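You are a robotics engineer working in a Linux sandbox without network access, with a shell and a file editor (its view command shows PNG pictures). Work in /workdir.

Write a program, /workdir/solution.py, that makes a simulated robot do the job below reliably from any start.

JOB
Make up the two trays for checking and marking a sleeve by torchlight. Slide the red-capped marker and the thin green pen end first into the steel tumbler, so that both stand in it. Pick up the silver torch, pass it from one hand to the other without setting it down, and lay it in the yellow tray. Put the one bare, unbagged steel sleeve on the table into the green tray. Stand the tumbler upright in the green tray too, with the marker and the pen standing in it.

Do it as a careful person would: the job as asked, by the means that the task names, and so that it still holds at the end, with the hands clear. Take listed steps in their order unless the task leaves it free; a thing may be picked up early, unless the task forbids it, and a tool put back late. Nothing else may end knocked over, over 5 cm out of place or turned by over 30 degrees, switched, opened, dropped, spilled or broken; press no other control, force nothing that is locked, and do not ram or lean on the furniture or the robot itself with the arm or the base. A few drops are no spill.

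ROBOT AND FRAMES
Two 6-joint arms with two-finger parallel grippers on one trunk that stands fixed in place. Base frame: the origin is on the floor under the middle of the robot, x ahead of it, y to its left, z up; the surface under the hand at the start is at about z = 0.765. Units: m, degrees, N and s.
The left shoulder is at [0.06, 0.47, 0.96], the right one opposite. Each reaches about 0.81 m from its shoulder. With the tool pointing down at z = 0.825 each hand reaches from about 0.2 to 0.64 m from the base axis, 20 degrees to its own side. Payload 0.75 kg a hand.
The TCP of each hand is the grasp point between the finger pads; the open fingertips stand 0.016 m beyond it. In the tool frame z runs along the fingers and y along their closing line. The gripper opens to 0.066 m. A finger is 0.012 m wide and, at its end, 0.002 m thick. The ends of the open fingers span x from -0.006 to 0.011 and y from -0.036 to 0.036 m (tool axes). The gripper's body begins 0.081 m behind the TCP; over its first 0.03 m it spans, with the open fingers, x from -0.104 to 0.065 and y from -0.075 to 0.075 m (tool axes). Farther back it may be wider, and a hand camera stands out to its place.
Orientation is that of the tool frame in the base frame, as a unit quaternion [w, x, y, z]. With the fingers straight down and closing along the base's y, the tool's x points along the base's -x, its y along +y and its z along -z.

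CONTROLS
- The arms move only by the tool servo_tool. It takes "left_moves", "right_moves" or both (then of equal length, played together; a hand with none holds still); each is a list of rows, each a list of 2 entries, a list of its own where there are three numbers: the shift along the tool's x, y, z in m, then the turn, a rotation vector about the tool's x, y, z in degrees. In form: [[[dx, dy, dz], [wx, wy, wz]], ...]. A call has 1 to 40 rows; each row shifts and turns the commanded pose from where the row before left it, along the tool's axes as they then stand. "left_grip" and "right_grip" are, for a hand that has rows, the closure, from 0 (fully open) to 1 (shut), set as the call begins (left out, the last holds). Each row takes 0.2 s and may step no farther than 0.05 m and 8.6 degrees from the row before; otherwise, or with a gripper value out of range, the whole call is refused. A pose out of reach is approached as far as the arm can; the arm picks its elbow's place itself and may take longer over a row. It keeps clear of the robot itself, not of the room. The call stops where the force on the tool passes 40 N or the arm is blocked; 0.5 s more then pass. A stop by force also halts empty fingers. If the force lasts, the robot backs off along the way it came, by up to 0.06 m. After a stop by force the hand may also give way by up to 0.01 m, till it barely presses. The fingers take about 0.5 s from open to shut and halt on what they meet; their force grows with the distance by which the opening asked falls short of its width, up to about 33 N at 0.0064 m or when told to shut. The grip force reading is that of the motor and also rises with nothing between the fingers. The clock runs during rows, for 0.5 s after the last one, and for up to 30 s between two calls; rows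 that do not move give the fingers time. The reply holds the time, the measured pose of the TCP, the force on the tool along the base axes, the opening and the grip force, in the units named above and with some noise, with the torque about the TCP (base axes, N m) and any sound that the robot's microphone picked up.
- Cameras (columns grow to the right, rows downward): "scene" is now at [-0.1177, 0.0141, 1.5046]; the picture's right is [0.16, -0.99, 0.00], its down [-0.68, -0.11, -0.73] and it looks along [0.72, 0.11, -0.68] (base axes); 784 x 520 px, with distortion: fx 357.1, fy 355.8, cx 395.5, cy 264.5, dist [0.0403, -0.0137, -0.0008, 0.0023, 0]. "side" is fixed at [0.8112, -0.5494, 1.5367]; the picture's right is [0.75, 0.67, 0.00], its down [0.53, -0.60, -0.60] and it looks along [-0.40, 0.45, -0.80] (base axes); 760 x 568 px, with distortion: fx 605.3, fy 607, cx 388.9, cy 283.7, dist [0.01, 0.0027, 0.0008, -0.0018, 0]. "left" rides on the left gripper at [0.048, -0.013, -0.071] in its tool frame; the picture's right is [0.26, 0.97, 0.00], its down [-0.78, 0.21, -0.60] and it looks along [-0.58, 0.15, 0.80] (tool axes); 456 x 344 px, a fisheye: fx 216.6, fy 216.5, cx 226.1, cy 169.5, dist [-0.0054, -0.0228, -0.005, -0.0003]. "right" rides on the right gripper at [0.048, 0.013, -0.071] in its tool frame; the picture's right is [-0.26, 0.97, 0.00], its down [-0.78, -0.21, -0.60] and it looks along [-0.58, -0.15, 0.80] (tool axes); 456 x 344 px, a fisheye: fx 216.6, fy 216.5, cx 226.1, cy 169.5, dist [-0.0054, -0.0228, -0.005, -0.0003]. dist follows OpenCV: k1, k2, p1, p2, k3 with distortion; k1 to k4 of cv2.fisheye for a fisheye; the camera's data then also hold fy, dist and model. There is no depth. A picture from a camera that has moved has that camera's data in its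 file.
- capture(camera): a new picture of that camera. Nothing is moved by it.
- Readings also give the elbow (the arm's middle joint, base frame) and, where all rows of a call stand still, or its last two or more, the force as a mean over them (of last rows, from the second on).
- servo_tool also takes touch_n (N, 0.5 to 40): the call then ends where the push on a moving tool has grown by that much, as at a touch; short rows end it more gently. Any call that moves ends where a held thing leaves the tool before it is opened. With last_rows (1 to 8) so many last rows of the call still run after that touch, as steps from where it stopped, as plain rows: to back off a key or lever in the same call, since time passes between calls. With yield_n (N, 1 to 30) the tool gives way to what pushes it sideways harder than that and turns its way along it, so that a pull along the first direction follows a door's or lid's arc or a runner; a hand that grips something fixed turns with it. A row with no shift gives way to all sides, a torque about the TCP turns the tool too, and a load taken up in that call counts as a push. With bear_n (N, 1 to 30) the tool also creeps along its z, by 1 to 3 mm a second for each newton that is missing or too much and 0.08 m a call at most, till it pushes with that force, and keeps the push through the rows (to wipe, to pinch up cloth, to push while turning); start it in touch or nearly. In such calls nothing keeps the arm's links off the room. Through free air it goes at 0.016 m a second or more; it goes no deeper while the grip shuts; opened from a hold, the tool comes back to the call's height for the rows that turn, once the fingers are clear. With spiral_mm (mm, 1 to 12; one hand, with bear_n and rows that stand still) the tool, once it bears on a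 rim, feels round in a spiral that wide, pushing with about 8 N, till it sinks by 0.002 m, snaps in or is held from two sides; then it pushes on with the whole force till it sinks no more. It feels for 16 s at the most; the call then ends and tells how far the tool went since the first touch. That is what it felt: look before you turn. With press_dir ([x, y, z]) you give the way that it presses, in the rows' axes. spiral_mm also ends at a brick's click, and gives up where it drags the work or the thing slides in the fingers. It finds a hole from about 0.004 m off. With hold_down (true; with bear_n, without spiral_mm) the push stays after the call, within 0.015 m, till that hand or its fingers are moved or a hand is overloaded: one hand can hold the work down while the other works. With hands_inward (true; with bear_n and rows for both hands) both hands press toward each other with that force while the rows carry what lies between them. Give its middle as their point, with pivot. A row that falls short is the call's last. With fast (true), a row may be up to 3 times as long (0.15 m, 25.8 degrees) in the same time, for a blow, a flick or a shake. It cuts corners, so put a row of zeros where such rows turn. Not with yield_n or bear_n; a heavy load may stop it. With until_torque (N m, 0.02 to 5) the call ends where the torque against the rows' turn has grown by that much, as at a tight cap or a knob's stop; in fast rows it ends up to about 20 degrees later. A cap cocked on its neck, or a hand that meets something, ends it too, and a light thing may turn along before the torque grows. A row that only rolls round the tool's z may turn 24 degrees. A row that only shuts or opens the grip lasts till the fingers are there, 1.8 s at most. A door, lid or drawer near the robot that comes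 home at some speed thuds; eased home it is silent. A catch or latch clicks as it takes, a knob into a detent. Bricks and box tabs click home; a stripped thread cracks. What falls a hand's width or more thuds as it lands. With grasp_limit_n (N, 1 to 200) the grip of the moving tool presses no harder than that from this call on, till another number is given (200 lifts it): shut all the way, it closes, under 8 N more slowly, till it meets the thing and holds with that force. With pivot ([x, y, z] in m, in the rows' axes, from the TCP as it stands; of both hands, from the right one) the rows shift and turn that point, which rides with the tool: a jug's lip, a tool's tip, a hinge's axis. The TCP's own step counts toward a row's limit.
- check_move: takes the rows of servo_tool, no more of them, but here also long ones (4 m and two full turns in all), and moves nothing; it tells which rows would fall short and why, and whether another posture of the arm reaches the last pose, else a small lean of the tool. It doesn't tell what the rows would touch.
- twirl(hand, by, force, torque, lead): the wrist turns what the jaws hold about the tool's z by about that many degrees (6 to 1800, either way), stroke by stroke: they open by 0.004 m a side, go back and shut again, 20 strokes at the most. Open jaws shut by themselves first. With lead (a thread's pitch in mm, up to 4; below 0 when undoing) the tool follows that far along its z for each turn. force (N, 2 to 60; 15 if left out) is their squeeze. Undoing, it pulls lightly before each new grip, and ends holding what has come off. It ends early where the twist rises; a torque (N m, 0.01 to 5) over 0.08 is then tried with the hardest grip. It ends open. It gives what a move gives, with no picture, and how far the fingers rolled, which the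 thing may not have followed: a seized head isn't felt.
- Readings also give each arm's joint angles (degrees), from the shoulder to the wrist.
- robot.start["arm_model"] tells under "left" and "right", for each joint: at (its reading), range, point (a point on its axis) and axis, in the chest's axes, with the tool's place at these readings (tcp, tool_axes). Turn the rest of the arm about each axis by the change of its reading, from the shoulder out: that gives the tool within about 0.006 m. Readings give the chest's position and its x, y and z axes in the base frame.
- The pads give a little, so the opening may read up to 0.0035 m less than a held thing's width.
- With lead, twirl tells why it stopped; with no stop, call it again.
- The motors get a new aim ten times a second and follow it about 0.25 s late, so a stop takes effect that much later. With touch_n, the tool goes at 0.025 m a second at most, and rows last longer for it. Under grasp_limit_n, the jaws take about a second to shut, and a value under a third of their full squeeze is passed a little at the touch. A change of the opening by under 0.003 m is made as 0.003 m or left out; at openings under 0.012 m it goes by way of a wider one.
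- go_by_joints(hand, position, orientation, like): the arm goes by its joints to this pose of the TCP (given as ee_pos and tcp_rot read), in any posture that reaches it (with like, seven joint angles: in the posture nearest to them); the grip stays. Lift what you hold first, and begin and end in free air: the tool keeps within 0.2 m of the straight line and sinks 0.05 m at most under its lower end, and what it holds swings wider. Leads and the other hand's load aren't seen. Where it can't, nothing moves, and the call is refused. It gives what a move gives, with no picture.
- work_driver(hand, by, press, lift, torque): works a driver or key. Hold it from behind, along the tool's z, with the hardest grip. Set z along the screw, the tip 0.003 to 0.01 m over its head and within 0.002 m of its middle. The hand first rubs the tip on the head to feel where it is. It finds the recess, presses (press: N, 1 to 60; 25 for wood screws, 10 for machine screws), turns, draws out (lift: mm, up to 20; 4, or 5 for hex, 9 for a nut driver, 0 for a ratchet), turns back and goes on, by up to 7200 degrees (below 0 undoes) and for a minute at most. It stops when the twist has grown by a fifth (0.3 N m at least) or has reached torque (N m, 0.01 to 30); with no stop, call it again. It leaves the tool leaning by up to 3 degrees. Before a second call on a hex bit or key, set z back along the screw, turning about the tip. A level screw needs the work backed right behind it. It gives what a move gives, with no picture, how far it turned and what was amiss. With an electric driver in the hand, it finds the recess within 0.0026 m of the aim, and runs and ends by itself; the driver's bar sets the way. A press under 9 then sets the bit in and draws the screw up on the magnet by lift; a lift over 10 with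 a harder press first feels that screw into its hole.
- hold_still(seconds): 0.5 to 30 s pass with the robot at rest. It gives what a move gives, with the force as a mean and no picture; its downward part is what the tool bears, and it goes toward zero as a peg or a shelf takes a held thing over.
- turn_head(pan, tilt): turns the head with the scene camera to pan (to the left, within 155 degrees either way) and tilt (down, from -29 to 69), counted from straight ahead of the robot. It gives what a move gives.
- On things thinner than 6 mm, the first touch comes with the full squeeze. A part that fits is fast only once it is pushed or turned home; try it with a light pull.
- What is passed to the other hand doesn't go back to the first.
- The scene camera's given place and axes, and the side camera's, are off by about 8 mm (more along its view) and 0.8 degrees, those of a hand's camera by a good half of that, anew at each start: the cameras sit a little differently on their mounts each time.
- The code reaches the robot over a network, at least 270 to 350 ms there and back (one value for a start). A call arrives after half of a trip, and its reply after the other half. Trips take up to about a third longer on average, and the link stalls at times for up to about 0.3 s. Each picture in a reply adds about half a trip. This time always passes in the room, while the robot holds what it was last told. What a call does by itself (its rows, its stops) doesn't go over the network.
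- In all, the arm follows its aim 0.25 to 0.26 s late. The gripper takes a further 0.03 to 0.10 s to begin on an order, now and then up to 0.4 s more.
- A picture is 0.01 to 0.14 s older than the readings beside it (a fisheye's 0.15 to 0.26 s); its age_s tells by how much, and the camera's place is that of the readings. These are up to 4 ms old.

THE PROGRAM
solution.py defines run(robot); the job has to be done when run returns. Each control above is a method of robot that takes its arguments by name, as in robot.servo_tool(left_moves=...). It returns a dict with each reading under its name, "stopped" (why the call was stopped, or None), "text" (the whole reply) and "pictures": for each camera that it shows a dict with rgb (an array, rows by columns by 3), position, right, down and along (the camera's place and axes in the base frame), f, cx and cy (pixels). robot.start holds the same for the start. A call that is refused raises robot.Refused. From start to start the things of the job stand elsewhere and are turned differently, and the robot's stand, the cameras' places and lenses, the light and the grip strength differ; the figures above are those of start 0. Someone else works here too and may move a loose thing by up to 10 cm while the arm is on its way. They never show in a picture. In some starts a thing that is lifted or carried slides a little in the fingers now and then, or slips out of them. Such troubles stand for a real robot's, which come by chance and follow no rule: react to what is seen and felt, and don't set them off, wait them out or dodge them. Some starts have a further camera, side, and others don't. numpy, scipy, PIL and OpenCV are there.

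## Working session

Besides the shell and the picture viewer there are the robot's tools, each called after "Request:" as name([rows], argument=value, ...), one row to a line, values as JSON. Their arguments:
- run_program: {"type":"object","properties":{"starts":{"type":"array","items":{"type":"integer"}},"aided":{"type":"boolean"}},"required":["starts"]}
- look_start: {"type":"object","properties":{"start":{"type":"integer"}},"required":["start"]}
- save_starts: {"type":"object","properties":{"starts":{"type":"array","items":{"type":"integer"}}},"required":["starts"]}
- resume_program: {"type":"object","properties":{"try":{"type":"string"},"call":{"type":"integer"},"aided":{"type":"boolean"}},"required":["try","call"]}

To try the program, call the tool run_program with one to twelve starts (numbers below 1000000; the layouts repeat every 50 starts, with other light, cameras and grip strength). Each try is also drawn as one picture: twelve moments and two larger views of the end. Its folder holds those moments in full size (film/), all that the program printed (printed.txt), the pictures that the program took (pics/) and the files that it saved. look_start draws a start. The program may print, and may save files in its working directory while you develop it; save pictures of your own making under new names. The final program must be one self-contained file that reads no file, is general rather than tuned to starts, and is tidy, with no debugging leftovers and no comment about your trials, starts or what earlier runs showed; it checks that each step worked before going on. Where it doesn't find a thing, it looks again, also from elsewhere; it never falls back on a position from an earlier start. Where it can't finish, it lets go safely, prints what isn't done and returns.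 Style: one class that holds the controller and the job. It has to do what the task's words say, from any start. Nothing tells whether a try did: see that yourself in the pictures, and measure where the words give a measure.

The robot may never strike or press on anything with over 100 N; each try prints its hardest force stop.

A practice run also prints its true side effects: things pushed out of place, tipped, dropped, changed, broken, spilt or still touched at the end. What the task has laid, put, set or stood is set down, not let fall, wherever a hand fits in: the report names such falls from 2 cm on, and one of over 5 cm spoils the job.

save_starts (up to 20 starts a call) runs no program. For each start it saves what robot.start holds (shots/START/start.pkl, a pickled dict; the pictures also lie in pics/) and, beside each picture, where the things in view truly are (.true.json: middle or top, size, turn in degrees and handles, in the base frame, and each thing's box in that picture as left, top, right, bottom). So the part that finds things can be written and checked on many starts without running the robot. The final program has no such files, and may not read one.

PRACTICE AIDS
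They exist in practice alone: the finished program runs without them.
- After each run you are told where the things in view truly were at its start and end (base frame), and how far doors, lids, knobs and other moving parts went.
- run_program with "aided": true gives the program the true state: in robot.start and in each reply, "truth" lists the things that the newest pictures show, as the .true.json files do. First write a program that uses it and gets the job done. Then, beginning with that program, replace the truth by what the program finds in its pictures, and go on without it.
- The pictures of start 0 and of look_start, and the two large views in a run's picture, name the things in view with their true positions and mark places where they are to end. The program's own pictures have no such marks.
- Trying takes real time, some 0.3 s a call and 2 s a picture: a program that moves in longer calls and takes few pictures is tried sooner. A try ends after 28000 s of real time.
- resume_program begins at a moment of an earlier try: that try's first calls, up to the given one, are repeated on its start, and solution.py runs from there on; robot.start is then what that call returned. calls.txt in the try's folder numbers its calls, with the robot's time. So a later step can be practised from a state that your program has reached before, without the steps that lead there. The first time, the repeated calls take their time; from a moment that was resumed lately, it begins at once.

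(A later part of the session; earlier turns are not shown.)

```bash
cd /workdir && ls && wc -l src/* && cat build.sh && cat src/a_base.py src/b_shapes.py
```

```text
build.sh
ev0.py
ev1.py
ev2.py
fit0.py
geo.py
mont.py
pics
runs
shots
sol.py
solution.py
src
start0
t.py
tab.py
tab2.py
v
x1.py
x2.py
x3.py
   87 src/a_base.py
  183 src/b_shapes.py
  208 src/c_vision.py
  167 src/d_arms.py
  677 src/e_job.py
   75 src/z_dev.py
 1397 total
#!/bin/bash
# build.sh [dev]
cd /workdir; cat src/a_base.py src/b_shapes.py src/c_vision.py src/d_arms.py src/e_job.py > sol.py
if [ "$1" = dev ]; then cat sol.py src/z_dev.py > solution.py; elif [ "$1" = final ]; then cp sol.py solution.py; fi
"""Make up the two trays: pens into the tumbler, torch into the yellow tray,
sleeve and tumbler into the green tray.

The head camera finds the things, the hand cameras measure them from close by,
and one Kalman filter keeps their places together with the errors of the head
and of both hands. Every grasp is chosen from many by reach and clearance.
"""
import itertools
from types import SimpleNamespace as Record

import cv2
import numpy as np
from scipy.spatial import cKDTree
from scipy.spatial.transform import Rotation

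TABLE = 0.765
UP = np.array([0.0, 0.0, 1.0])
DEG = np.pi / 180
HANDS = ("left", "right")


# ---------------------------------------------------------------- geometry

def unit(v):
    return v / (np.linalg.norm(v, axis=-1, keepdims=True) + 1e-12)


def vec(x, y, z):
    """Vectors from three parts that are broadcast against each other."""
    return np.stack(np.broadcast_arrays(x, y, z), -1).astype(float)


def turn(rotvec):
    """Rotation matrices of rotation vectors."""
    rotvec = np.asarray(rotvec, float)
    return Rotation.from_rotvec(rotvec.reshape(-1, 3)).as_matrix().reshape(rotvec.shape + (3,))


def turn_of(axes):
    """Rotation vectors of rotation matrices."""
    return Rotation.from_matrix(axes).as_rotvec()


def about_x(angle):
    return turn(vec(angle, 0, 0))


def about_y(angle):
    return turn(vec(0, angle, 0))


def about_z(angle):
    return turn(vec(0, 0, angle))


def pose(point, axes):
    """Homogeneous 4 x 4 poses."""
    point, axes = np.asarray(point, float), np.asarray(axes, float)
    out = np.zeros(np.broadcast_shapes(point.shape[:-1], axes.shape[:-2]) + (4, 4))
    out[..., :3, :3], out[..., :3, 3], out[..., 3, 3] = axes, point, 1
    return out


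def inverse(poses):
    back = np.swapaxes(poses[..., :3, :3], -1, -2)
    return pose(-(back @ poses[..., :3, 3:])[..., 0], back)


def carry(poses, points):
    """Points (n, 3), given in the frame of each pose, in the outer frame."""
    return points @ np.swapaxes(poses[..., :3, :3], -1, -2) + poses[..., None, :3, 3]


def shifted(poses, by):
    return pose(poses[..., :3, 3] + by, poses[..., :3, :3])


def twisted(at, twists):
    """Poses after twists: each a shift and a turn about the pose's origin, in the base axes."""
    return pose(at[..., :3, 3] + twists[..., :3], turn(twists[..., 3:]) @ at[..., :3, :3])


def grid(*ranges):
    """All combinations of the values, one array for each range."""
    return [part.ravel() for part in np.meshgrid(*ranges, indexing="ij")]


# ------------------------------------------------------------------ shapes
# Round things have their axis along their own z. Lying ones have their origin
# in the middle, standing ones under their foot. Tints name colour channels.

STEEL, GREEN, YELLOW, RED, DARK, BRIGHT, BUSY = range(7)
TRAYS, PENS = ("green tray", "yellow tray"), ("marker", "pen")
TRAY_RIM, TRAY_FOOT, TRAY_HEIGHT, TRAY_FLOOR = (0.095, 0.060), (0.091, 0.056), 0.035, 0.002
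TUMBLER_HEIGHT, TUMBLER_FLOOR = 0.097, 0.004
SOLID = -1.0


def edges(points, along, face_a, face_b, outward, crease, tint):
    """Edge marks between two faces. A crease shows when either face does, any
    other edge only where it is the outline. The tint lies on the inner side."""
    parts = np.broadcast_arrays(points, along, face_a, face_b, outward)
    return np.hstack([*parts, np.tile([crease, tint], (len(points), 1))])


def circle(count):
    angle = (np.arange(count) + 0.5) * 2 * np.pi / count
    return vec(np.cos(angle), np.sin(angle), 0)


def ring(z, radius, count, kind, facing=1, tint=STEEL, slope=0.0):
    """A circle: an 'end' or 'rim' of the body, a 'band' on it, or a 'bore' in it."""
    radial = circle(count)
    points, along, wall, face = radius * radial + z * UP, np.cross(UP, radial), radial - slope * UP, facing * UP
    if kind == "band":
        return edges(points, along, wall, wall, face, 1, tint)
    if kind == "bore":
        return edges(points, along, -wall, -wall, radial, 1, tint)
    return edges(points, along, wall, face, radial + face, kind == "rim", tint)


def line(start, end, count, face, outward, tint):
    points = np.linspace(start, end, count + 2)[1:-1]
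    return edges(points, unit(np.subtract(end, start)), face, face, outward, 1, tint)


def flank(start, end, count, tint=STEEL):
    """Outline marks on both sides of a round body, between two (z, radius)."""
    slope = (end[1] - start[1]) / (end[0] - start[0])
    return [(z, radius, slope, side, tint)
            for z, radius in np.linspace(start, end, count + 2)[1:-1] for side in (-1, 1)]


def spots(points, tint, weight):
    """Points that show a tint (weight above zero) or do not (below), sharing the weight."""
    return [(*point, tint, weight / len(points)) for point in points]


def axial(start, end, count, x=0.0, ys=(0.0,)):
    """Points in rows along a thing's axis."""
    return vec(*grid([x], ys, np.linspace(start, end, count)))


def shape(fixed, flanks=(), tinted=(), walls=((0, 0, 0), (0, 0, 0)), lie=None, period=360, cue=None, sure=0.6):
    """walls: rows of z, inner and outer radius. lie: height of the origin and pitch of the axis,
    for a thing that lies. period: the turn after which it looks the same. cue: a tint that shows
    within so far of its origin. sure: the agreement from which on it counts as seen."""
    walls = np.array(walls, float)
    heights = np.linspace(walls[0, 0], walls[-1, 0], 2 + int(np.ptp(walls[:, 0]) / 0.012))
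    around = circle(8 if walls[0, 1] == SOLID else 16)
    skin = np.vstack([np.interp(z, walls[:, 0], walls[:, 2]) * around + z * UP for z in heights])
    rest = np.eye(4) if lie is None else pose(lie[0] * UP, about_y(np.pi / 2 - lie[1]))
    return Record(fixed=np.vstack(fixed), flanks=np.reshape(flanks, (-1, 5)), spots=np.reshape(tinted, (-1, 5)),
                  walls=walls, skin=skin, rest=rest, period=period, cue=cue, sure=sure)


def tray_shape(tint):
    fixed, tinted = [], []
    for axis, sign in itertools.product((0, 1), (-1, 1)):
        out, run = sign * np.eye(3)[axis], np.eye(3)[1 - axis]
        wall = out - UP * (TRAY_RIM[axis] - TRAY_FOOT[axis]) / TRAY_HEIGHT
        for half, z, face in ((TRAY_RIM, TRAY_HEIGHT, UP), (TRAY_FOOT, 0.0, -UP)):
            steps = np.linspace(-1, 1, (12, 20)[axis])[:, None] * (half[1 - axis] - 0.014)
            fixed.append(edges(half[axis] * out + steps * run + z * UP, run, wall, face, out + face, 0, tint))
        for gap, weight in ((-0.012, 0.08), (0.012, -0.08)):
            middle, reach = (TRAY_RIM[axis] + gap) * out + TRAY_HEIGHT * UP, (TRAY_RIM[1 - axis] - 0.015) * run
            tinted += spots(np.linspace(middle - reach, middle + reach, 5 + 2 * axis), tint, weight)
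    walls = [(z, half[1] - 0.003, half[1]) for z, half in ((0, TRAY_FOOT), (TRAY_HEIGHT, TRAY_RIM))]
    form = shape(fixed, tinted=tinted, walls=walls, period=180, cue=(tint, 0.03), sure=0.5)
    form.skin = form.fixed[:, :3]
    return form


def switch_edges():
    corners = vec(-0.0162, [-0.005, 0.005, 0.005, -0.005], [-0.003, -0.003, 0.014, 0.014])
    return [line(a, b, 3, (-1, 0, 0), (a + b) / 2 - corners.mean(0), DARK)
            for a, b in zip(corners, np.roll(corners, 1, 0))]


def finger_edges(side):
    """The outline of an open finger as its hand's camera sees it, in the tool's frame."""
    corners = np.array([(-0.0208, 0.0383, -0.040), (-0.0013, 0.033, 0.0145), (0.0081, 0.033, 0.0145),
                        (0.0081, 0.0356, 0.0145), (0.0141, 0.047, -0.014)]) * (1, side, 1)
    return [line(corners[0], corners[1], 18, (1, -side, 0), (0, -side, 0), DARK),
            line(corners[1], corners[2], 4, (1, -side, -1), UP, DARK),
            line(corners[3], corners[4], 10, (1, 0, 0), (1, 0, 1), DARK)]


OPEN_FINGERS = shape(finger_edges(-1) + finger_edges(1))
SHAPES = {
    "green tray": tray_shape(GREEN),
    "yellow tray": tray_shape(YELLOW),
    "marker": shape(
        [ring(-0.0675, 0.007, 12, "end", -1, RED), ring(-0.0595, 0.008, 12, "band", 1, RED),
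         ring(0.0205, 0.009, 12, "band", -1, RED), ring(0.0672, 0.006, 12, "end", 1, RED)],
        flank((-0.058, 0.0085), (0.019, 0.0085), 9) + flank((0.02, 0.009), (0.066, 0.009), 7, RED),
        spots(axial(0.027, 0.061, 8), RED, 0.35) + spots(axial(-0.0645, -0.0625, 2), RED, 0.1)
        + spots(axial(-0.045, 0.008, 4), RED, -0.2),
        walls=[(-0.0675, SOLID, 0.0085), (0.0675, SOLID, 0.009)], lie=(0.009, 0.0), cue=(RED, 0.04), sure=0.42),
    "tumbler": shape(
        [ring(TUMBLER_HEIGHT, 0.037, 44, "rim"), ring(0.002, 0.026, 20, "end", -1, slope=0.11)],
        flank((0.004, 0.027), (0.080, 0.033), 9),
        spots(axial(0.03, 0.09, 3), STEEL, -0.2) + spots(0.02 * circle(6) + 0.04 * UP, BUSY, -0.3),
        walls=[(0, 0.025, 0.027), (0.080, 0.0315, 0.033), (TUMBLER_HEIGHT, 0.034, 0.037)],
        period=0, cue=(BUSY, 0.045), sure=0.4),
    "torch": shape(
        [ring(-0.083, 0.013, 14, "end", -1), ring(-0.063, 0.0145, 10, "band"), ring(0.054, 0.0215, 10, "band"),
         ring(0.063, 0.022, 14, "band"), ring(0.082, 0.022, 18, "rim")] + switch_edges(),
        flank((-0.083, 0.0148), (0.024, 0.0142), 14) + flank((0.024, 0.0142), (0.044, 0.0215), 3)
        + flank((0.044, 0.0215), (0.082, 0.022), 5),
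        spots(axial(0.002, 0.009, 3, -0.0162), DARK, 0.08) + spots(axial(-0.07, 0.07, 5), STEEL, -0.3)
        + spots(axial(-0.07, -0.015, 5, -0.009), BRIGHT, 0.06) + spots(axial(0.03, 0.072, 4, -0.013), BRIGHT, 0.06)
        + spots(axial(-0.1, 0.1, 5, ys=(-0.036, 0.036)), BUSY, -0.1)
        + spots(axial(-0.102, 0.107, 2, ys=(-0.016, 0, 0.016)), BUSY, -0.15),
        walls=[(-0.0835, SOLID, 0.0148), (0.024, SOLID, 0.0142), (0.044, SOLID, 0.0215), (0.0835, SOLID, 0.022)],
        lie=(0.0187, 3 * DEG), cue=(BUSY, 0.012), sure=0.2),
    "sleeve": shape(
        [ring(0.035, 0.033, 36, "rim"), ring(0.0, 0.033, 28, "end", -1), ring(0.020, 0.021, 24, "bore", slope=0.6)],
        flank((0.0, 0.033), (0.035, 0.033), 3),
        spots(0.027 * circle(6) + 0.03 * UP, STEEL, -0.3) + spots(0.008 * circle(6) + 0.022 * UP, BUSY, -0.3)
        + spots(0.008 * circle(6) + 0.022 * UP, BRIGHT, -0.3) + spots(0.052 * circle(12) + 0.017 * UP, BUSY, -0.2),
        walls=[(0, 0.021, 0.033), (0.020, 0.021, 0.033), (0.035, 0.028, 0.033)], period=0, cue=(BUSY, 0.03), sure=0.25),
    "pen": shape(
        [ring(-0.061, 0.0035, 8, "end", -1, GREEN), ring(0.020, 0.005, 10, "band", 1, GREEN),
         ring(0.053, 0.0045, 10, "band", 1, DARK), ring(-0.0125, 0.005, 8, "band", 1, GREEN),
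         ring(-0.0105, 0.005, 8, "band", -1, GREEN)],
        flank((-0.06, 0.005), (0.02, 0.005), 11, GREEN) + flank((0.02, 0.005), (0.053, 0.005), 5, DARK),
        spots(axial(-0.057, 0.016, 10), GREEN, 0.25) + spots(axial(0.026, 0.048, 4), DARK, 0.1)
        + spots(axial(-0.05, 0.05, 3, ys=(-0.014, 0.014)), GREEN, -0.3) + spots(axial(0.028, 0.07, 4), GREEN, -0.15),
        walls=[(-0.071, SOLID, 0.003), (-0.06, SOLID, 0.0055), (0.053, SOLID, 0.005), (0.071, SOLID, 0.001)],
        lie=(0.005, 0.0), cue=(GREEN, 0.015), sure=0.3),
}


def outline(form, eye):
    """A shape's edge marks as seen from eye (m, 3), all in the shape's frame:
    points, unit steps outward across the edge, visibility and tints."""
    fixed, eye = form.fixed, eye[:, None]
    points = np.broadcast_to(fixed[:, :3], (len(eye), len(fixed), 3))
    rays = unit(points - eye)
    face_a, face_b = ((rays * fixed[:, k:k + 3]).sum(-1) < 0 for k in (6, 9))
    shown = np.where(fixed[:, 15] > 0, face_a | face_b, face_a ^ face_b)
    across = np.cross(rays, fixed[:, 3:6])
    shown &= (across ** 2).sum(-1) > 0.1
    across *= np.sign((across * fixed[:, 12:15]).sum(-1, keepdims=True))

    z, radius, slope, side, tint = form.flanks.T
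    cosine = (radius + slope * (eye[..., 2] - z)) / (np.hypot(eye[..., 0], eye[..., 1]) + 1e-9)
    angle = np.arctan2(eye[..., 1], eye[..., 0]) + side * np.arccos(np.clip(cosine, -1, 1))
    cos, sin = np.cos(angle), np.sin(angle)
    return (np.concatenate([points, vec(radius * cos, radius * sin, z)], 1),
            unit(np.concatenate([across, vec(cos, sin, -slope)], 1)),
            np.concatenate([shown, abs(cosine) < 0.8], 1), np.r_[fixed[:, 16], tint].astype(int))


def resting(name, x, y, yaw, level=TABLE):
    """Poses of a thing that rests on a surface at that level."""
    return pose(vec(x, y, level), about_z(yaw)) @ SHAPES[name].rest


def distance(name, at, points):
    """How far the points are from the walls of a thing at that pose; below zero inside them."""
    x, y, z = np.moveaxis((points - at[:3, 3]) @ at[:3, :3], -1, 0)
    radial = np.maximum(abs(x) - TRAY_RIM[0] + TRAY_RIM[1], abs(y)) if name in TRAYS else np.hypot(x, y)
    heights, inner, outer = SHAPES[name].walls.T
    aside = np.maximum(radial - np.interp(z, heights, outer), np.interp(z, heights, inner) - radial)
    beyond = np.maximum(heights[0] - z, z - heights[-1])
    return np.hypot(np.maximum(aside, 0), np.maximum(beyond, 0)) + np.minimum(np.maximum(aside, beyond), 0)
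```

```bash
cd /workdir && cat src/c_vision.py src/d_arms.py
```

```text
# ------------------------------------------------------------------ vision

SHADE, FLOOR = 0.8, 0.12


def camera_pose(picture):
    return pose(picture["position"], np.array([picture["right"], picture["down"], picture["along"]]).T)


def pixels(lens, points):
    """Pixel places of points in the camera's frame; far outside if it cannot see them."""
    x, y, z = np.moveaxis(points, -1, 0)
    k = lens["dist"]
    if lens["model"] == "fisheye":
        aside = np.hypot(x, y) + 1e-12
        angle = np.minimum(np.arctan2(aside, z), 1.4)
        a2 = angle * angle
        scale = angle * (1 + a2 * (k[0] + a2 * (k[1] + a2 * (k[2] + a2 * k[3])))) / aside
        x, y = x * scale, y * scale
    else:
        z = np.maximum(z, 0.55 * np.hypot(x, y))
        x, y = x / z, y / z
        r2 = x * x + y * y
        scale = 1 + r2 * (k[0] + r2 * (k[1] + r2 * k[4]))
        x, y = (x * scale + 2 * k[2] * x * y + k[3] * (r2 + 2 * x * x),
                y * scale + k[2] * (r2 + 2 * y * y) + 2 * k[3] * x * y)
    return np.stack([lens["f"] * x + lens["cx"], lens["fy"] * y + lens["cy"]], -1).astype(np.float32)


def sample(image, places):
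    """Interpolated values at pixel places (m, n, 2); zero outside the picture."""
    return cv2.remap(image, places, None, cv2.INTER_LINEAR)


def lens_mask(picture):
    """One where the picture is usable, else zero."""
    free = np.zeros(picture["rgb"].shape[:2], np.float32)
    free[3:-3, 3:-3] = 1
    if picture["model"] == "fisheye":
        rows, columns = np.indices(free.shape)
        free[np.hypot(columns - picture["cx"], rows - picture["cy"]) > picture["f"]] = 0
    return free


def analyse(picture):
    """A view: the picture with its tint channels and edge directions."""
    rgb = cv2.GaussianBlur(picture["rgb"].astype(np.float32), (0, 0), 0.7)
    grey = (rgb.max(2) > 70) & (rgb.max(2) < 235) & (rgb.min(2) > 0.6 * rgb.max(2))
    cast = np.median(rgb[grey] / rgb[grey].mean(1, keepdims=True), 0) if grey.any() else np.ones(3)
    rgb = rgb / cast.astype(np.float32)
    (r, g, b), top, tone = np.moveaxis(rgb, -1, 0), rgb.max(2) + 10, np.sqrt(rgb + 10)
    window = 51 if picture["model"] == "fisheye" else 25
    around = cv2.medianBlur(np.minimum(top, 255).astype(np.uint8), window)
    lightest = cv2.dilate(around, np.ones((window, window), np.uint8))
    detail = tone - SHADE * cv2.GaussianBlur(tone, (0, 0), 2.5)
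    gx, gy = (cv2.Sobel(detail, cv2.CV_32F, dx, 1 - dx, scale=1 / 8) for dx in (1, 0))
    xx, yy, xy = (gx * gx).mean(2), (gy * gy).mean(2), (gx * gy).mean(2)
    floor = max(FLOOR, 2.5 * float(np.sqrt(np.percentile((xx + yy)[grey], 35)))) if grey.any() else FLOOR
    field = np.dstack([xx - yy, 2 * xy]) / (xx + yy + floor ** 2)[..., None]
    tints = np.clip([(g - np.maximum(r, b)) / top / 0.24 - 0.2,
                     (np.minimum(r, g) - b) / top / 0.4 - 0.4,
                     (r - g - np.maximum(g - b, 0)) / top / 0.32 - 0.3,
                     (0.72 - top / lightest) / 0.25,
                     (rgb.min(2) + 10 - np.minimum(around, 225)) / 30 - 0.2,
                     (xx + yy) / (xx + yy + 4 * floor ** 2)], 0, 1).astype(np.float32)
    return Record(lens=picture, tone=tone, tints=tints, field=field, floor=floor, free=lens_mask(picture),
                  blurred={}, pose=camera_pose(picture))


def hide(view, points, margin=4):
    """Leave out the part of the view that the convex hull of these points covers."""
    local = carry(inverse(view.pose), points)
    local = local[unit(local)[:, 2] > 0.1]
    if len(local) > 2:
        hull = cv2.convexHull(pixels(view.lens, local).round().astype(np.int32))
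        cv2.fillConvexPoly(view.free, hull, 0)
        cv2.polylines(view.free, [hull], True, 0, 2 * margin)


def layers(view, blur):
    """Edge directions and tints, spread by that many pixels."""
    if blur not in view.blurred:
        field, tints = view.field, np.dstack(view.tints)
        if blur:
            field = cv2.GaussianBlur(field, (0, 0), blur) * (1 + 0.15 * blur)
            tints = cv2.GaussianBlur(tints, (0, 0), blur)
            tints[..., :BUSY - 1] = np.minimum(tints[..., :BUSY - 1] * (1 + 0.3 * blur), 1)
        view.blurred[blur] = field, tints
    return view.blurred[blur]


def agreement(view, form, poses, blur=0, partial=False):
    """How well the view shows the shape at each pose (1 at best), and what part of it is in view.
    A full score takes half of the outline in view, or a quarter if partial."""
    if len(poses) > 1500:
        parts = [agreement(view, form, poses[k:k + 1500], blur, partial) for k in range(0, len(poses), 1500)]
        return tuple(np.concatenate(part) for part in zip(*parts))
    field, tints = layers(view, blur)
    local = inverse(view.pose) @ poses
    points, across, shown, _ = outline(form, inverse(local)[:, :3, 3])
    places = pixels(view.lens, carry(local, points))
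    du, dv = np.moveaxis(unit(pixels(view.lens, carry(local, points + 0.001 * across)) - places), -1, 0)
    found = sample(field, places)
    weight = shown * sample(view.free, places)
    total = (weight * (found[..., 0] * (du * du - dv * dv) + found[..., 1] * 2 * du * dv)).sum(1)
    share = weight.sum(1) / np.maximum(shown.sum(1), 1)
    score = total / np.maximum(weight.sum(1), (0.25 if partial else 0.5) * shown.sum(1) + 1)
    if len(form.spots):
        places = pixels(view.lens, carry(local, form.spots[:, :3]))
        found, tint, weight = sample(tints, places), form.spots[:, 3].astype(int), form.spots[:, 4]
        value = np.where(tint == STEEL, found[..., :3].max(-1), found[:, np.arange(len(tint)), tint - 1])
        missing, weight = np.where(weight > 0, 1 - value, value), abs(weight) * sample(view.free, places)
        score = score - (weight * missing).sum(1) / np.maximum(weight.sum(1) / abs(form.spots[:, 4]).sum(), 0.3)
    return score, share


def pixel_size(view, point):
    return np.linalg.norm(point - view.pose[:3, 3]) / view.lens["f"]


def marks(view, form, at):
    """The shape's edge marks that show at that pose: points (shape's frame), ways across
    (base axes), tints, and the size of a pixel at each."""
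    points, across, shown, tint = outline(form, carry(inverse(at), view.pose[None, :3, 3]))
    points, across = points[shown], across[shown] @ at[:3, :3].T
    size = np.linalg.norm(carry(at, points) - view.pose[:3, 3], axis=1) / view.lens["f"]
    return points, across, tint[shown[0]], size


def leverage(points, across, at):
    """How far each mark moves across its edge for each part of a twist of the pose."""
    return np.hstack([across, np.cross(points @ at[:3, :3].T, across)])


def measure_edges(view, form, at, reach):
    """Look for each edge mark of the shape at that pose, up to reach pixels aside. Gives the
    marks that are found, the ways across, how far off they are seen, and their weights."""
    points, across, tint, size = marks(view, form, at)
    steps = np.arange(-reach - 2, reach + 2.1, 0.5)
    rails = carry(at, points)[:, None] + (size[:, None] * steps)[..., None] * across[:, None]
    places = pixels(view.lens, carry(inverse(view.pose), rails))
    tone, steps = sample(view.tone, places), steps[4:-4]
    strength = np.linalg.norm(tone[:, 5:-3] - tone[:, 3:-5], axis=-1) / np.sqrt(3)
    colour = sample(layers(view, 0)[1], places)[np.arange(len(tint)), :, tint - 1]
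    strength *= np.where(tint[:, None] == STEEL, 1, np.clip(2 * (colour[:, :-8] - colour[:, 8:]), 0, 1))
    peak = (strength * np.exp(-0.7 * (steps / reach) ** 2)).argmax(1)
    inner = np.clip(peak, 1, len(steps) - 2)
    before, top, after = (strength[np.arange(len(peak)), inner + k] for k in (-1, 0, 1))
    offset = steps[inner] + 0.5 * np.clip((after - before) / np.maximum(2 * (2 * top - before - after), 1e-6), -1, 1)
    good = (peak == inner) & (top > 1.5 * view.floor) & (sample(view.free, places).min(1) > 0.9)
    weight = np.where(tint == STEEL, 0.6, 1.0) / size
    return points[good], across[good], (offset * size)[good], weight[good]


def fit(view, form, at, spread, partial=False):
    """The shape's pose in the view, near the expected one. spread: rows of twists, each of one
    standard deviation. Also gives what the picture says of the twist from the expected pose."""
    points, across, _, size = marks(view, form, at)
    effect = leverage(points, across, at) @ spread.T / size[:, None]
    power, mix = np.linalg.eigh(2 * effect.T @ effect / len(points))
    spread, reach = mix.T @ spread, np.sqrt(np.maximum(power, 1e-9))
    chance, kept, level, count = np.random.default_rng(0), np.zeros((1, len(spread))), 1.3 * reach.max(), 3000
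    while True:
        steps = chance.normal(size=(count, len(spread))) * np.minimum(1.3, level / reach)
        tries = np.vstack([kept, kept[np.arange(count) % len(kept)] + steps])
        score, _ = agreement(view, form, twisted(at, tries @ spread), int(np.clip(level / 2, 0, 4)), partial)
        kept = tries[np.argsort(0.006 * (tries ** 2).sum(1) - score)[:12]]
        if level < 1:
            break
        level, count = min(level / 2, 6), 500

    amount = kept[0]
    for aside in (4, 3, 2.5):
        now = twisted(at, amount @ spread)
        points, across, offset, weight = measure_edges(view, form, now, aside)
        rows = leverage(points, across, now) * weight[:, None]
        wanted = offset * weight + rows @ (amount @ spread)
        for _ in range(4):
            trust = rows.T / (1 + (wanted - rows @ (amount @ spread)) ** 2)
            info, pull = trust @ rows, trust @ wanted
            amount = np.linalg.solve(spread @ info @ spread.T + np.eye(len(spread)), spread @ pull)
    now = twisted(at, amount @ spread)
    score, share = agreement(view, form, np.stack([now, twisted(at, kept[0] @ spread)]), 0, partial)
    return Record(pose=now, score=score.mean(), share=share[0], info=info, pull=pull, strain=np.linalg.norm(amount))


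def promising(view, form, points):
    """Which of these points are in view and have the shape's cue near them."""
    tint, reach = form.cue
    plain = (view.tints[tint - 1] * view.free < 0.2).astype(np.uint8)
    local = carry(inverse(view.pose), points)
    places = pixels(view.lens, local)[None]
    aside = sample(cv2.distanceTransform(plain, cv2.DIST_L2, 3), places)[0]
    return (aside * np.linalg.norm(local, axis=1) / view.lens["f"] < reach) & (sample(lens_mask(view.lens), places)[0] > 0.5)


def search(view, form, poses, step, count=6):
    """The best fits, the best first, among poses of a resting thing on a grid of that step."""
    size = pixel_size(view, poses[:, :3, 3].mean(0))
    score, _ = agreement(view, form, poses, int(np.clip(round(step / size / 2), 1, 4)))
    spread = np.diag([step, step, 0.5 * size, 0, 0, 0.12 * (form.period > 0)])
    fits = []
    while len(fits) < count and score.max() > 0:
        best = poses[score.argmax()]
        fits.append(fit(view, form, best, spread))
        near = np.linalg.norm(poses[:, :3, 3] - best[:3, 3], axis=1) < 2.5 * step
        score[near & (poses[:, :3, 2] @ best[:3, 2] > 0.8)] = -1
    return sorted(fits, key=lambda found: -found.score)


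# -------------------------------------------------------------------- arms
# Joints count as on the right arm. Costs are pure numbers: 0 is easy, 1 a little awkward.

IMPOSSIBLE = 30.0
SHOULDER = {"left": np.array([0.06, 0.47, 0.96]), "right": np.array([0.06, -0.47, 0.96])}
UPPER_ARM, ELBOW_OFFSET, FOREARM, TOOL = 0.3059, np.arctan2(0.06, 0.3), 0.3, 0.1997
LOWEST, HIGHEST = DEG * np.array([[-120, -95, 39, -170, 10, -170], [120, 69, 152, 170, 123, 170]])
LEEWAY = DEG * np.array([10, 8, 25, 25, 25, 25])
DOWN = np.diag([-1.0, 1.0, -1.0])
# Weight and friction leave each joint this far beyond its command, after it rose or fell.
LAG_RISING, LAG_FALLING = DEG * np.array([[-0.13, 0.35, -0.05, -0.15, -0.15, -0.2], [0.13, 2.3, 0.7, 0.18, 0.3, 0.2]])

WIDEST, PAD_X, TIP_Z = 0.066, 0.003, 0.016
# Sections of a finger: z, x from and to, y from and to beyond half the opening.
FINGER = np.array([(-0.081, -0.027, 0.031, 0.006, 0.030), (-0.052, -0.026, 0.031, 0.006, 0.030),
                   (-0.040, -0.021, 0.020, 0.005, 0.027), (-0.014, -0.0115, 0.0145, 0.003, 0.015),
                   (TIP_Z, -0.002, 0.009, 0.0, 0.003)])
FINGER_CORNERS = np.array([(np.interp(z, *FINGER[:, [0, x]].T), np.interp(z, *FINGER[:, [0, y]].T), z)
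                           for z in TIP_Z - np.array([0, 6, 13, 21, 30, 39, 48, 56, 68, 82, 97]) / 1000
                           for x in (1, 2) for y in (3, 4)])
HAND_BODY = np.vstack([vec(*grid((-0.022, 0.022), np.linspace(-0.075, 0.075, 7), (-0.081, -0.113))),
                       vec(*grid((0.045, 0.067), (-0.024, 0, 0.024), (-0.067,))),
                       vec(*grid((-0.104, -0.08, -0.055), (-0.023, 0.023), (-0.087, -0.135))),
                       *(0.04 * circle(6) + z * UP for z in (-0.15, -0.2, -0.24))])


def other(hand):
    return HANDS[1 - HANDS.index(hand)]


def forward(hand, angles):
    """The tool's poses at these joint angles."""
    swing, lift, bend, roll, pitch, spin = np.moveaxis(angles, -1, 0)
    upper_arm, forearm = about_z(swing) @ about_y(lift + ELBOW_OFFSET), about_z(swing) @ about_y(lift + bend)
    axes = forearm @ about_z(roll) @ about_y(pitch) @ about_z(spin)
    return pose(SHOULDER[hand] + UPPER_ARM * upper_arm[..., 2] + FOREARM * forearm[..., 2] + TOOL * axes[..., 2], axes)


def joints(hand, poses):
    """Joint angles for poses of the tool, with the elbow up; out of reach, those of a stretched arm."""
    x, y, z = np.moveaxis(poses[..., :3, 3] - TOOL * poses[..., :3, 2] - SHOULDER[hand], -1, 0)
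    span = np.clip(np.sqrt(x * x + y * y + z * z), 0.05, UPPER_ARM + FOREARM - 1e-4)
    swing, slope = np.arctan2(y, x), np.arctan2(np.hypot(x, y), z)
    lift = slope - np.arccos((UPPER_ARM ** 2 + span ** 2 - FOREARM ** 2) / (2 * UPPER_ARM * span)) - ELBOW_OFFSET
    fall = slope + np.arccos((FOREARM ** 2 + span ** 2 - UPPER_ARM ** 2) / (2 * FOREARM * span))
    wrist = about_y(-fall) @ about_z(-swing) @ poses[..., :3, :3]
    return np.stack([swing, lift, fall - lift, np.arctan2(wrist[..., 1, 2], wrist[..., 0, 2]),
                     np.arccos(np.clip(wrist[..., 2, 2], -1, 1)), np.arctan2(wrist[..., 2, 1], -wrist[..., 2, 0])], -1)


def joint_cost(angles):
    """The cost of being near the ends of the joints' ranges."""
    margin = np.minimum(angles - LOWEST, HIGHEST - angles) / LEEWAY
    return (2 * np.clip(1 - margin, 0, 3) ** 2 + IMPOSSIBLE * (margin < 0)).sum(-1)


def pinch_cost(room, margin):
    """The cost of passing with less room than the margin."""
    return 4 * np.clip(1 - room / margin, 0, 2) ** 2 + IMPOSSIBLE * (room < 0)


def finger_points(side, gap):
    return (FINGER_CORNERS + np.multiply.outer(gap, (0, 0.5, 0))[..., None, :]) * (1, side, 1)


def hand_points(gap):
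    """Points on the hand, in the tool's frame, for each opening."""
    body = np.broadcast_to(HAND_BODY, np.shape(gap) + HAND_BODY.shape)
    return np.concatenate([finger_points(-1, gap), finger_points(1, gap), body], -2)


def backed(poses, by):
    """Poses of the tool drawn back along its fingers."""
    return shifted(poses, -by * poses[..., :3, 2])


def between(values, places, marks=None):
    """Rows interpolated at these places; the given rows stand at marks, or evenly from 0 to 1."""
    marks = np.linspace(0, 1, len(values)) if marks is None else marks
    return np.stack([np.interp(places, marks, column) for column in values.T], -1)


def row_steps(poses):
    """The shifts and the turns (degrees) from each pose to the next, in its own axes."""
    steps = inverse(poses[:-1]) @ poses[1:]
    return steps[:, :3, 3], turn_of(steps[:, :3, :3]) / DEG


def cheapest(costs, dear_costs, batch=150, most=3000):
    """The index and total of the best option. dear_costs(indices) is asked only where it may matter."""
    order, best, total = np.argsort(costs)[:most], None, IMPOSSIBLE
    for first in range(0, len(order), batch):
        some = order[first:first + batch]
        some = some[costs[some] < total]
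        if not len(some):
            break
        totals = costs[some] + dear_costs(some)
        if totals.min() < total:
            best, total = some[totals.argmin()], totals.min()
    return best, total


# ------------------------------------------------------------------ grasps
# A grasp is a pose of the tool in the thing's frame, with the opening before it and a cost.

def grasp_set(point, axes, depth, gap, cost):
    """Grasps that have the point on the pads' middle line, that deep behind the fingertips."""
    poses = pose(point, axes) @ pose(vec(-PAD_X, 0, depth - TIP_Z), np.eye(3))
    return Record(poses=poses, gap=gap + 0 * cost, cost=cost)


def along_axis(name, place, facing, tilt, roll):
    """Tool axes and points for grasps across a lying thing, at a place on its axis."""
    axes = about_z(roll) @ about_y(-np.pi / 2) @ about_z(np.pi * (facing < 0)) @ about_y(tilt) @ DOWN
    return vec(0, 0, place), axes


def pen_grasps(name):
    """Near one end, with the fingertips at the table and the other end on the camera's side."""
    end, tilt, roll, spare = grid((-1, 1), DEG * np.array([0, 10, 18, 26]), DEG * np.array([-10, 0, 10]),
                                  (0.012, 0.018, 0.026))
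    radius, length = SHAPES[name].rest[2, 3], SHAPES[name].walls[-1, 0]
    depth = (min(radius + 0.001, 0.008) - 0.0055 * np.sin(tilt)) / np.cos(tilt)
    cost = 0.4 * abs(tilt - 18 * DEG) / (10 * DEG) + 5 * abs(roll)
    return grasp_set(*along_axis(name, end * (length - 0.024), end, tilt, roll), depth, 2 * radius + spare, cost)


def torch_grasps(places, rolls):
    place, facing, tilt, roll = grid(places, (-1, 1), DEG * np.array([-38, -27, -14, 0, 14, 27, 38]), rolls)
    depth = (0.015 - 0.0055 * abs(np.sin(tilt))) / np.cos(tilt)
    return grasp_set(*along_axis("torch", place, facing, tilt, roll), depth, 0.052, 3 * tilt ** 2)


def wall_grasps(radius, height, depth, taper, gap):
    """One finger inside and one outside the wall, whose top is at that radius and height."""
    around, facing, tilt = grid(np.arange(24) * 15 * DEG, (-1, 1), DEG * np.array([-42, -33, -22, -10, 0, 10, 22, 33, 42]))
    frame = pose(0 * UP, about_z(around)) @ pose((0, radius, height), about_x(-taper))
    grasps = grasp_set(0 * UP, about_z(np.pi * (facing < 0)) @ about_y(tilt) @ DOWN, depth, gap, 4 * tilt ** 2)
    grasps.poses = frame @ grasps.poses
    return grasps


GRASPS = {"marker": pen_grasps("marker"), "pen": pen_grasps("pen"), "torch": torch_grasps([0.011], [0.0]),
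          "sleeve": wall_grasps(0.027, 0.035, 0.024, 0.0, 0.034),
          "tumbler": wall_grasps(0.0345, TUMBLER_HEIGHT, 0.022, 6 * DEG, 0.026)}
GRIP_WIDTHS = {"marker": (0.011, 0.024), "pen": (0.003, 0.016), "torch": (0.022, 0.034),
               "sleeve": (0.0, 0.022), "tumbler": (0.0, 0.012)}
TAKE_OVER = torch_grasps([-0.026], DEG * np.array([-130, -112, 112, 130]))


def in_tumbler(name, foot, towards, lean, end):
    """Poses of a pen in the tumbler's frame: its lower end at foot, leaning towards that
    bearing, with its own z up (end 1) or down (end -1)."""
    axes = about_z(towards) @ about_y(lean)
    flip = np.where(np.reshape(end, (-1, 1, 1)) > 0, about_z(np.pi), about_y(np.pi))
    return pose(foot + TUMBLER_FLOOR * UP + SHAPES[name].walls[-1, 0] * axes[..., 2], axes @ flip)


def leaning(name):
    """All the ways in which a pen may stand in the tumbler, resting against its rim."""
    radius = SHAPES[name].rest[2, 3]
    feet = (0.024 - radius) * np.vstack([0 * UP, 0.5 * circle(6), circle(12)])
    foot, top, end = grid(np.arange(len(feet)), np.arange(28), (-1, 1))
    x, y, _ = ((0.035 - radius) * circle(28)[top] - feet[foot]).T
    return in_tumbler(name, feet[foot], np.arctan2(y, x), np.arctan2(np.hypot(x, y), TUMBLER_HEIGHT - TUMBLER_FLOOR), end)
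```

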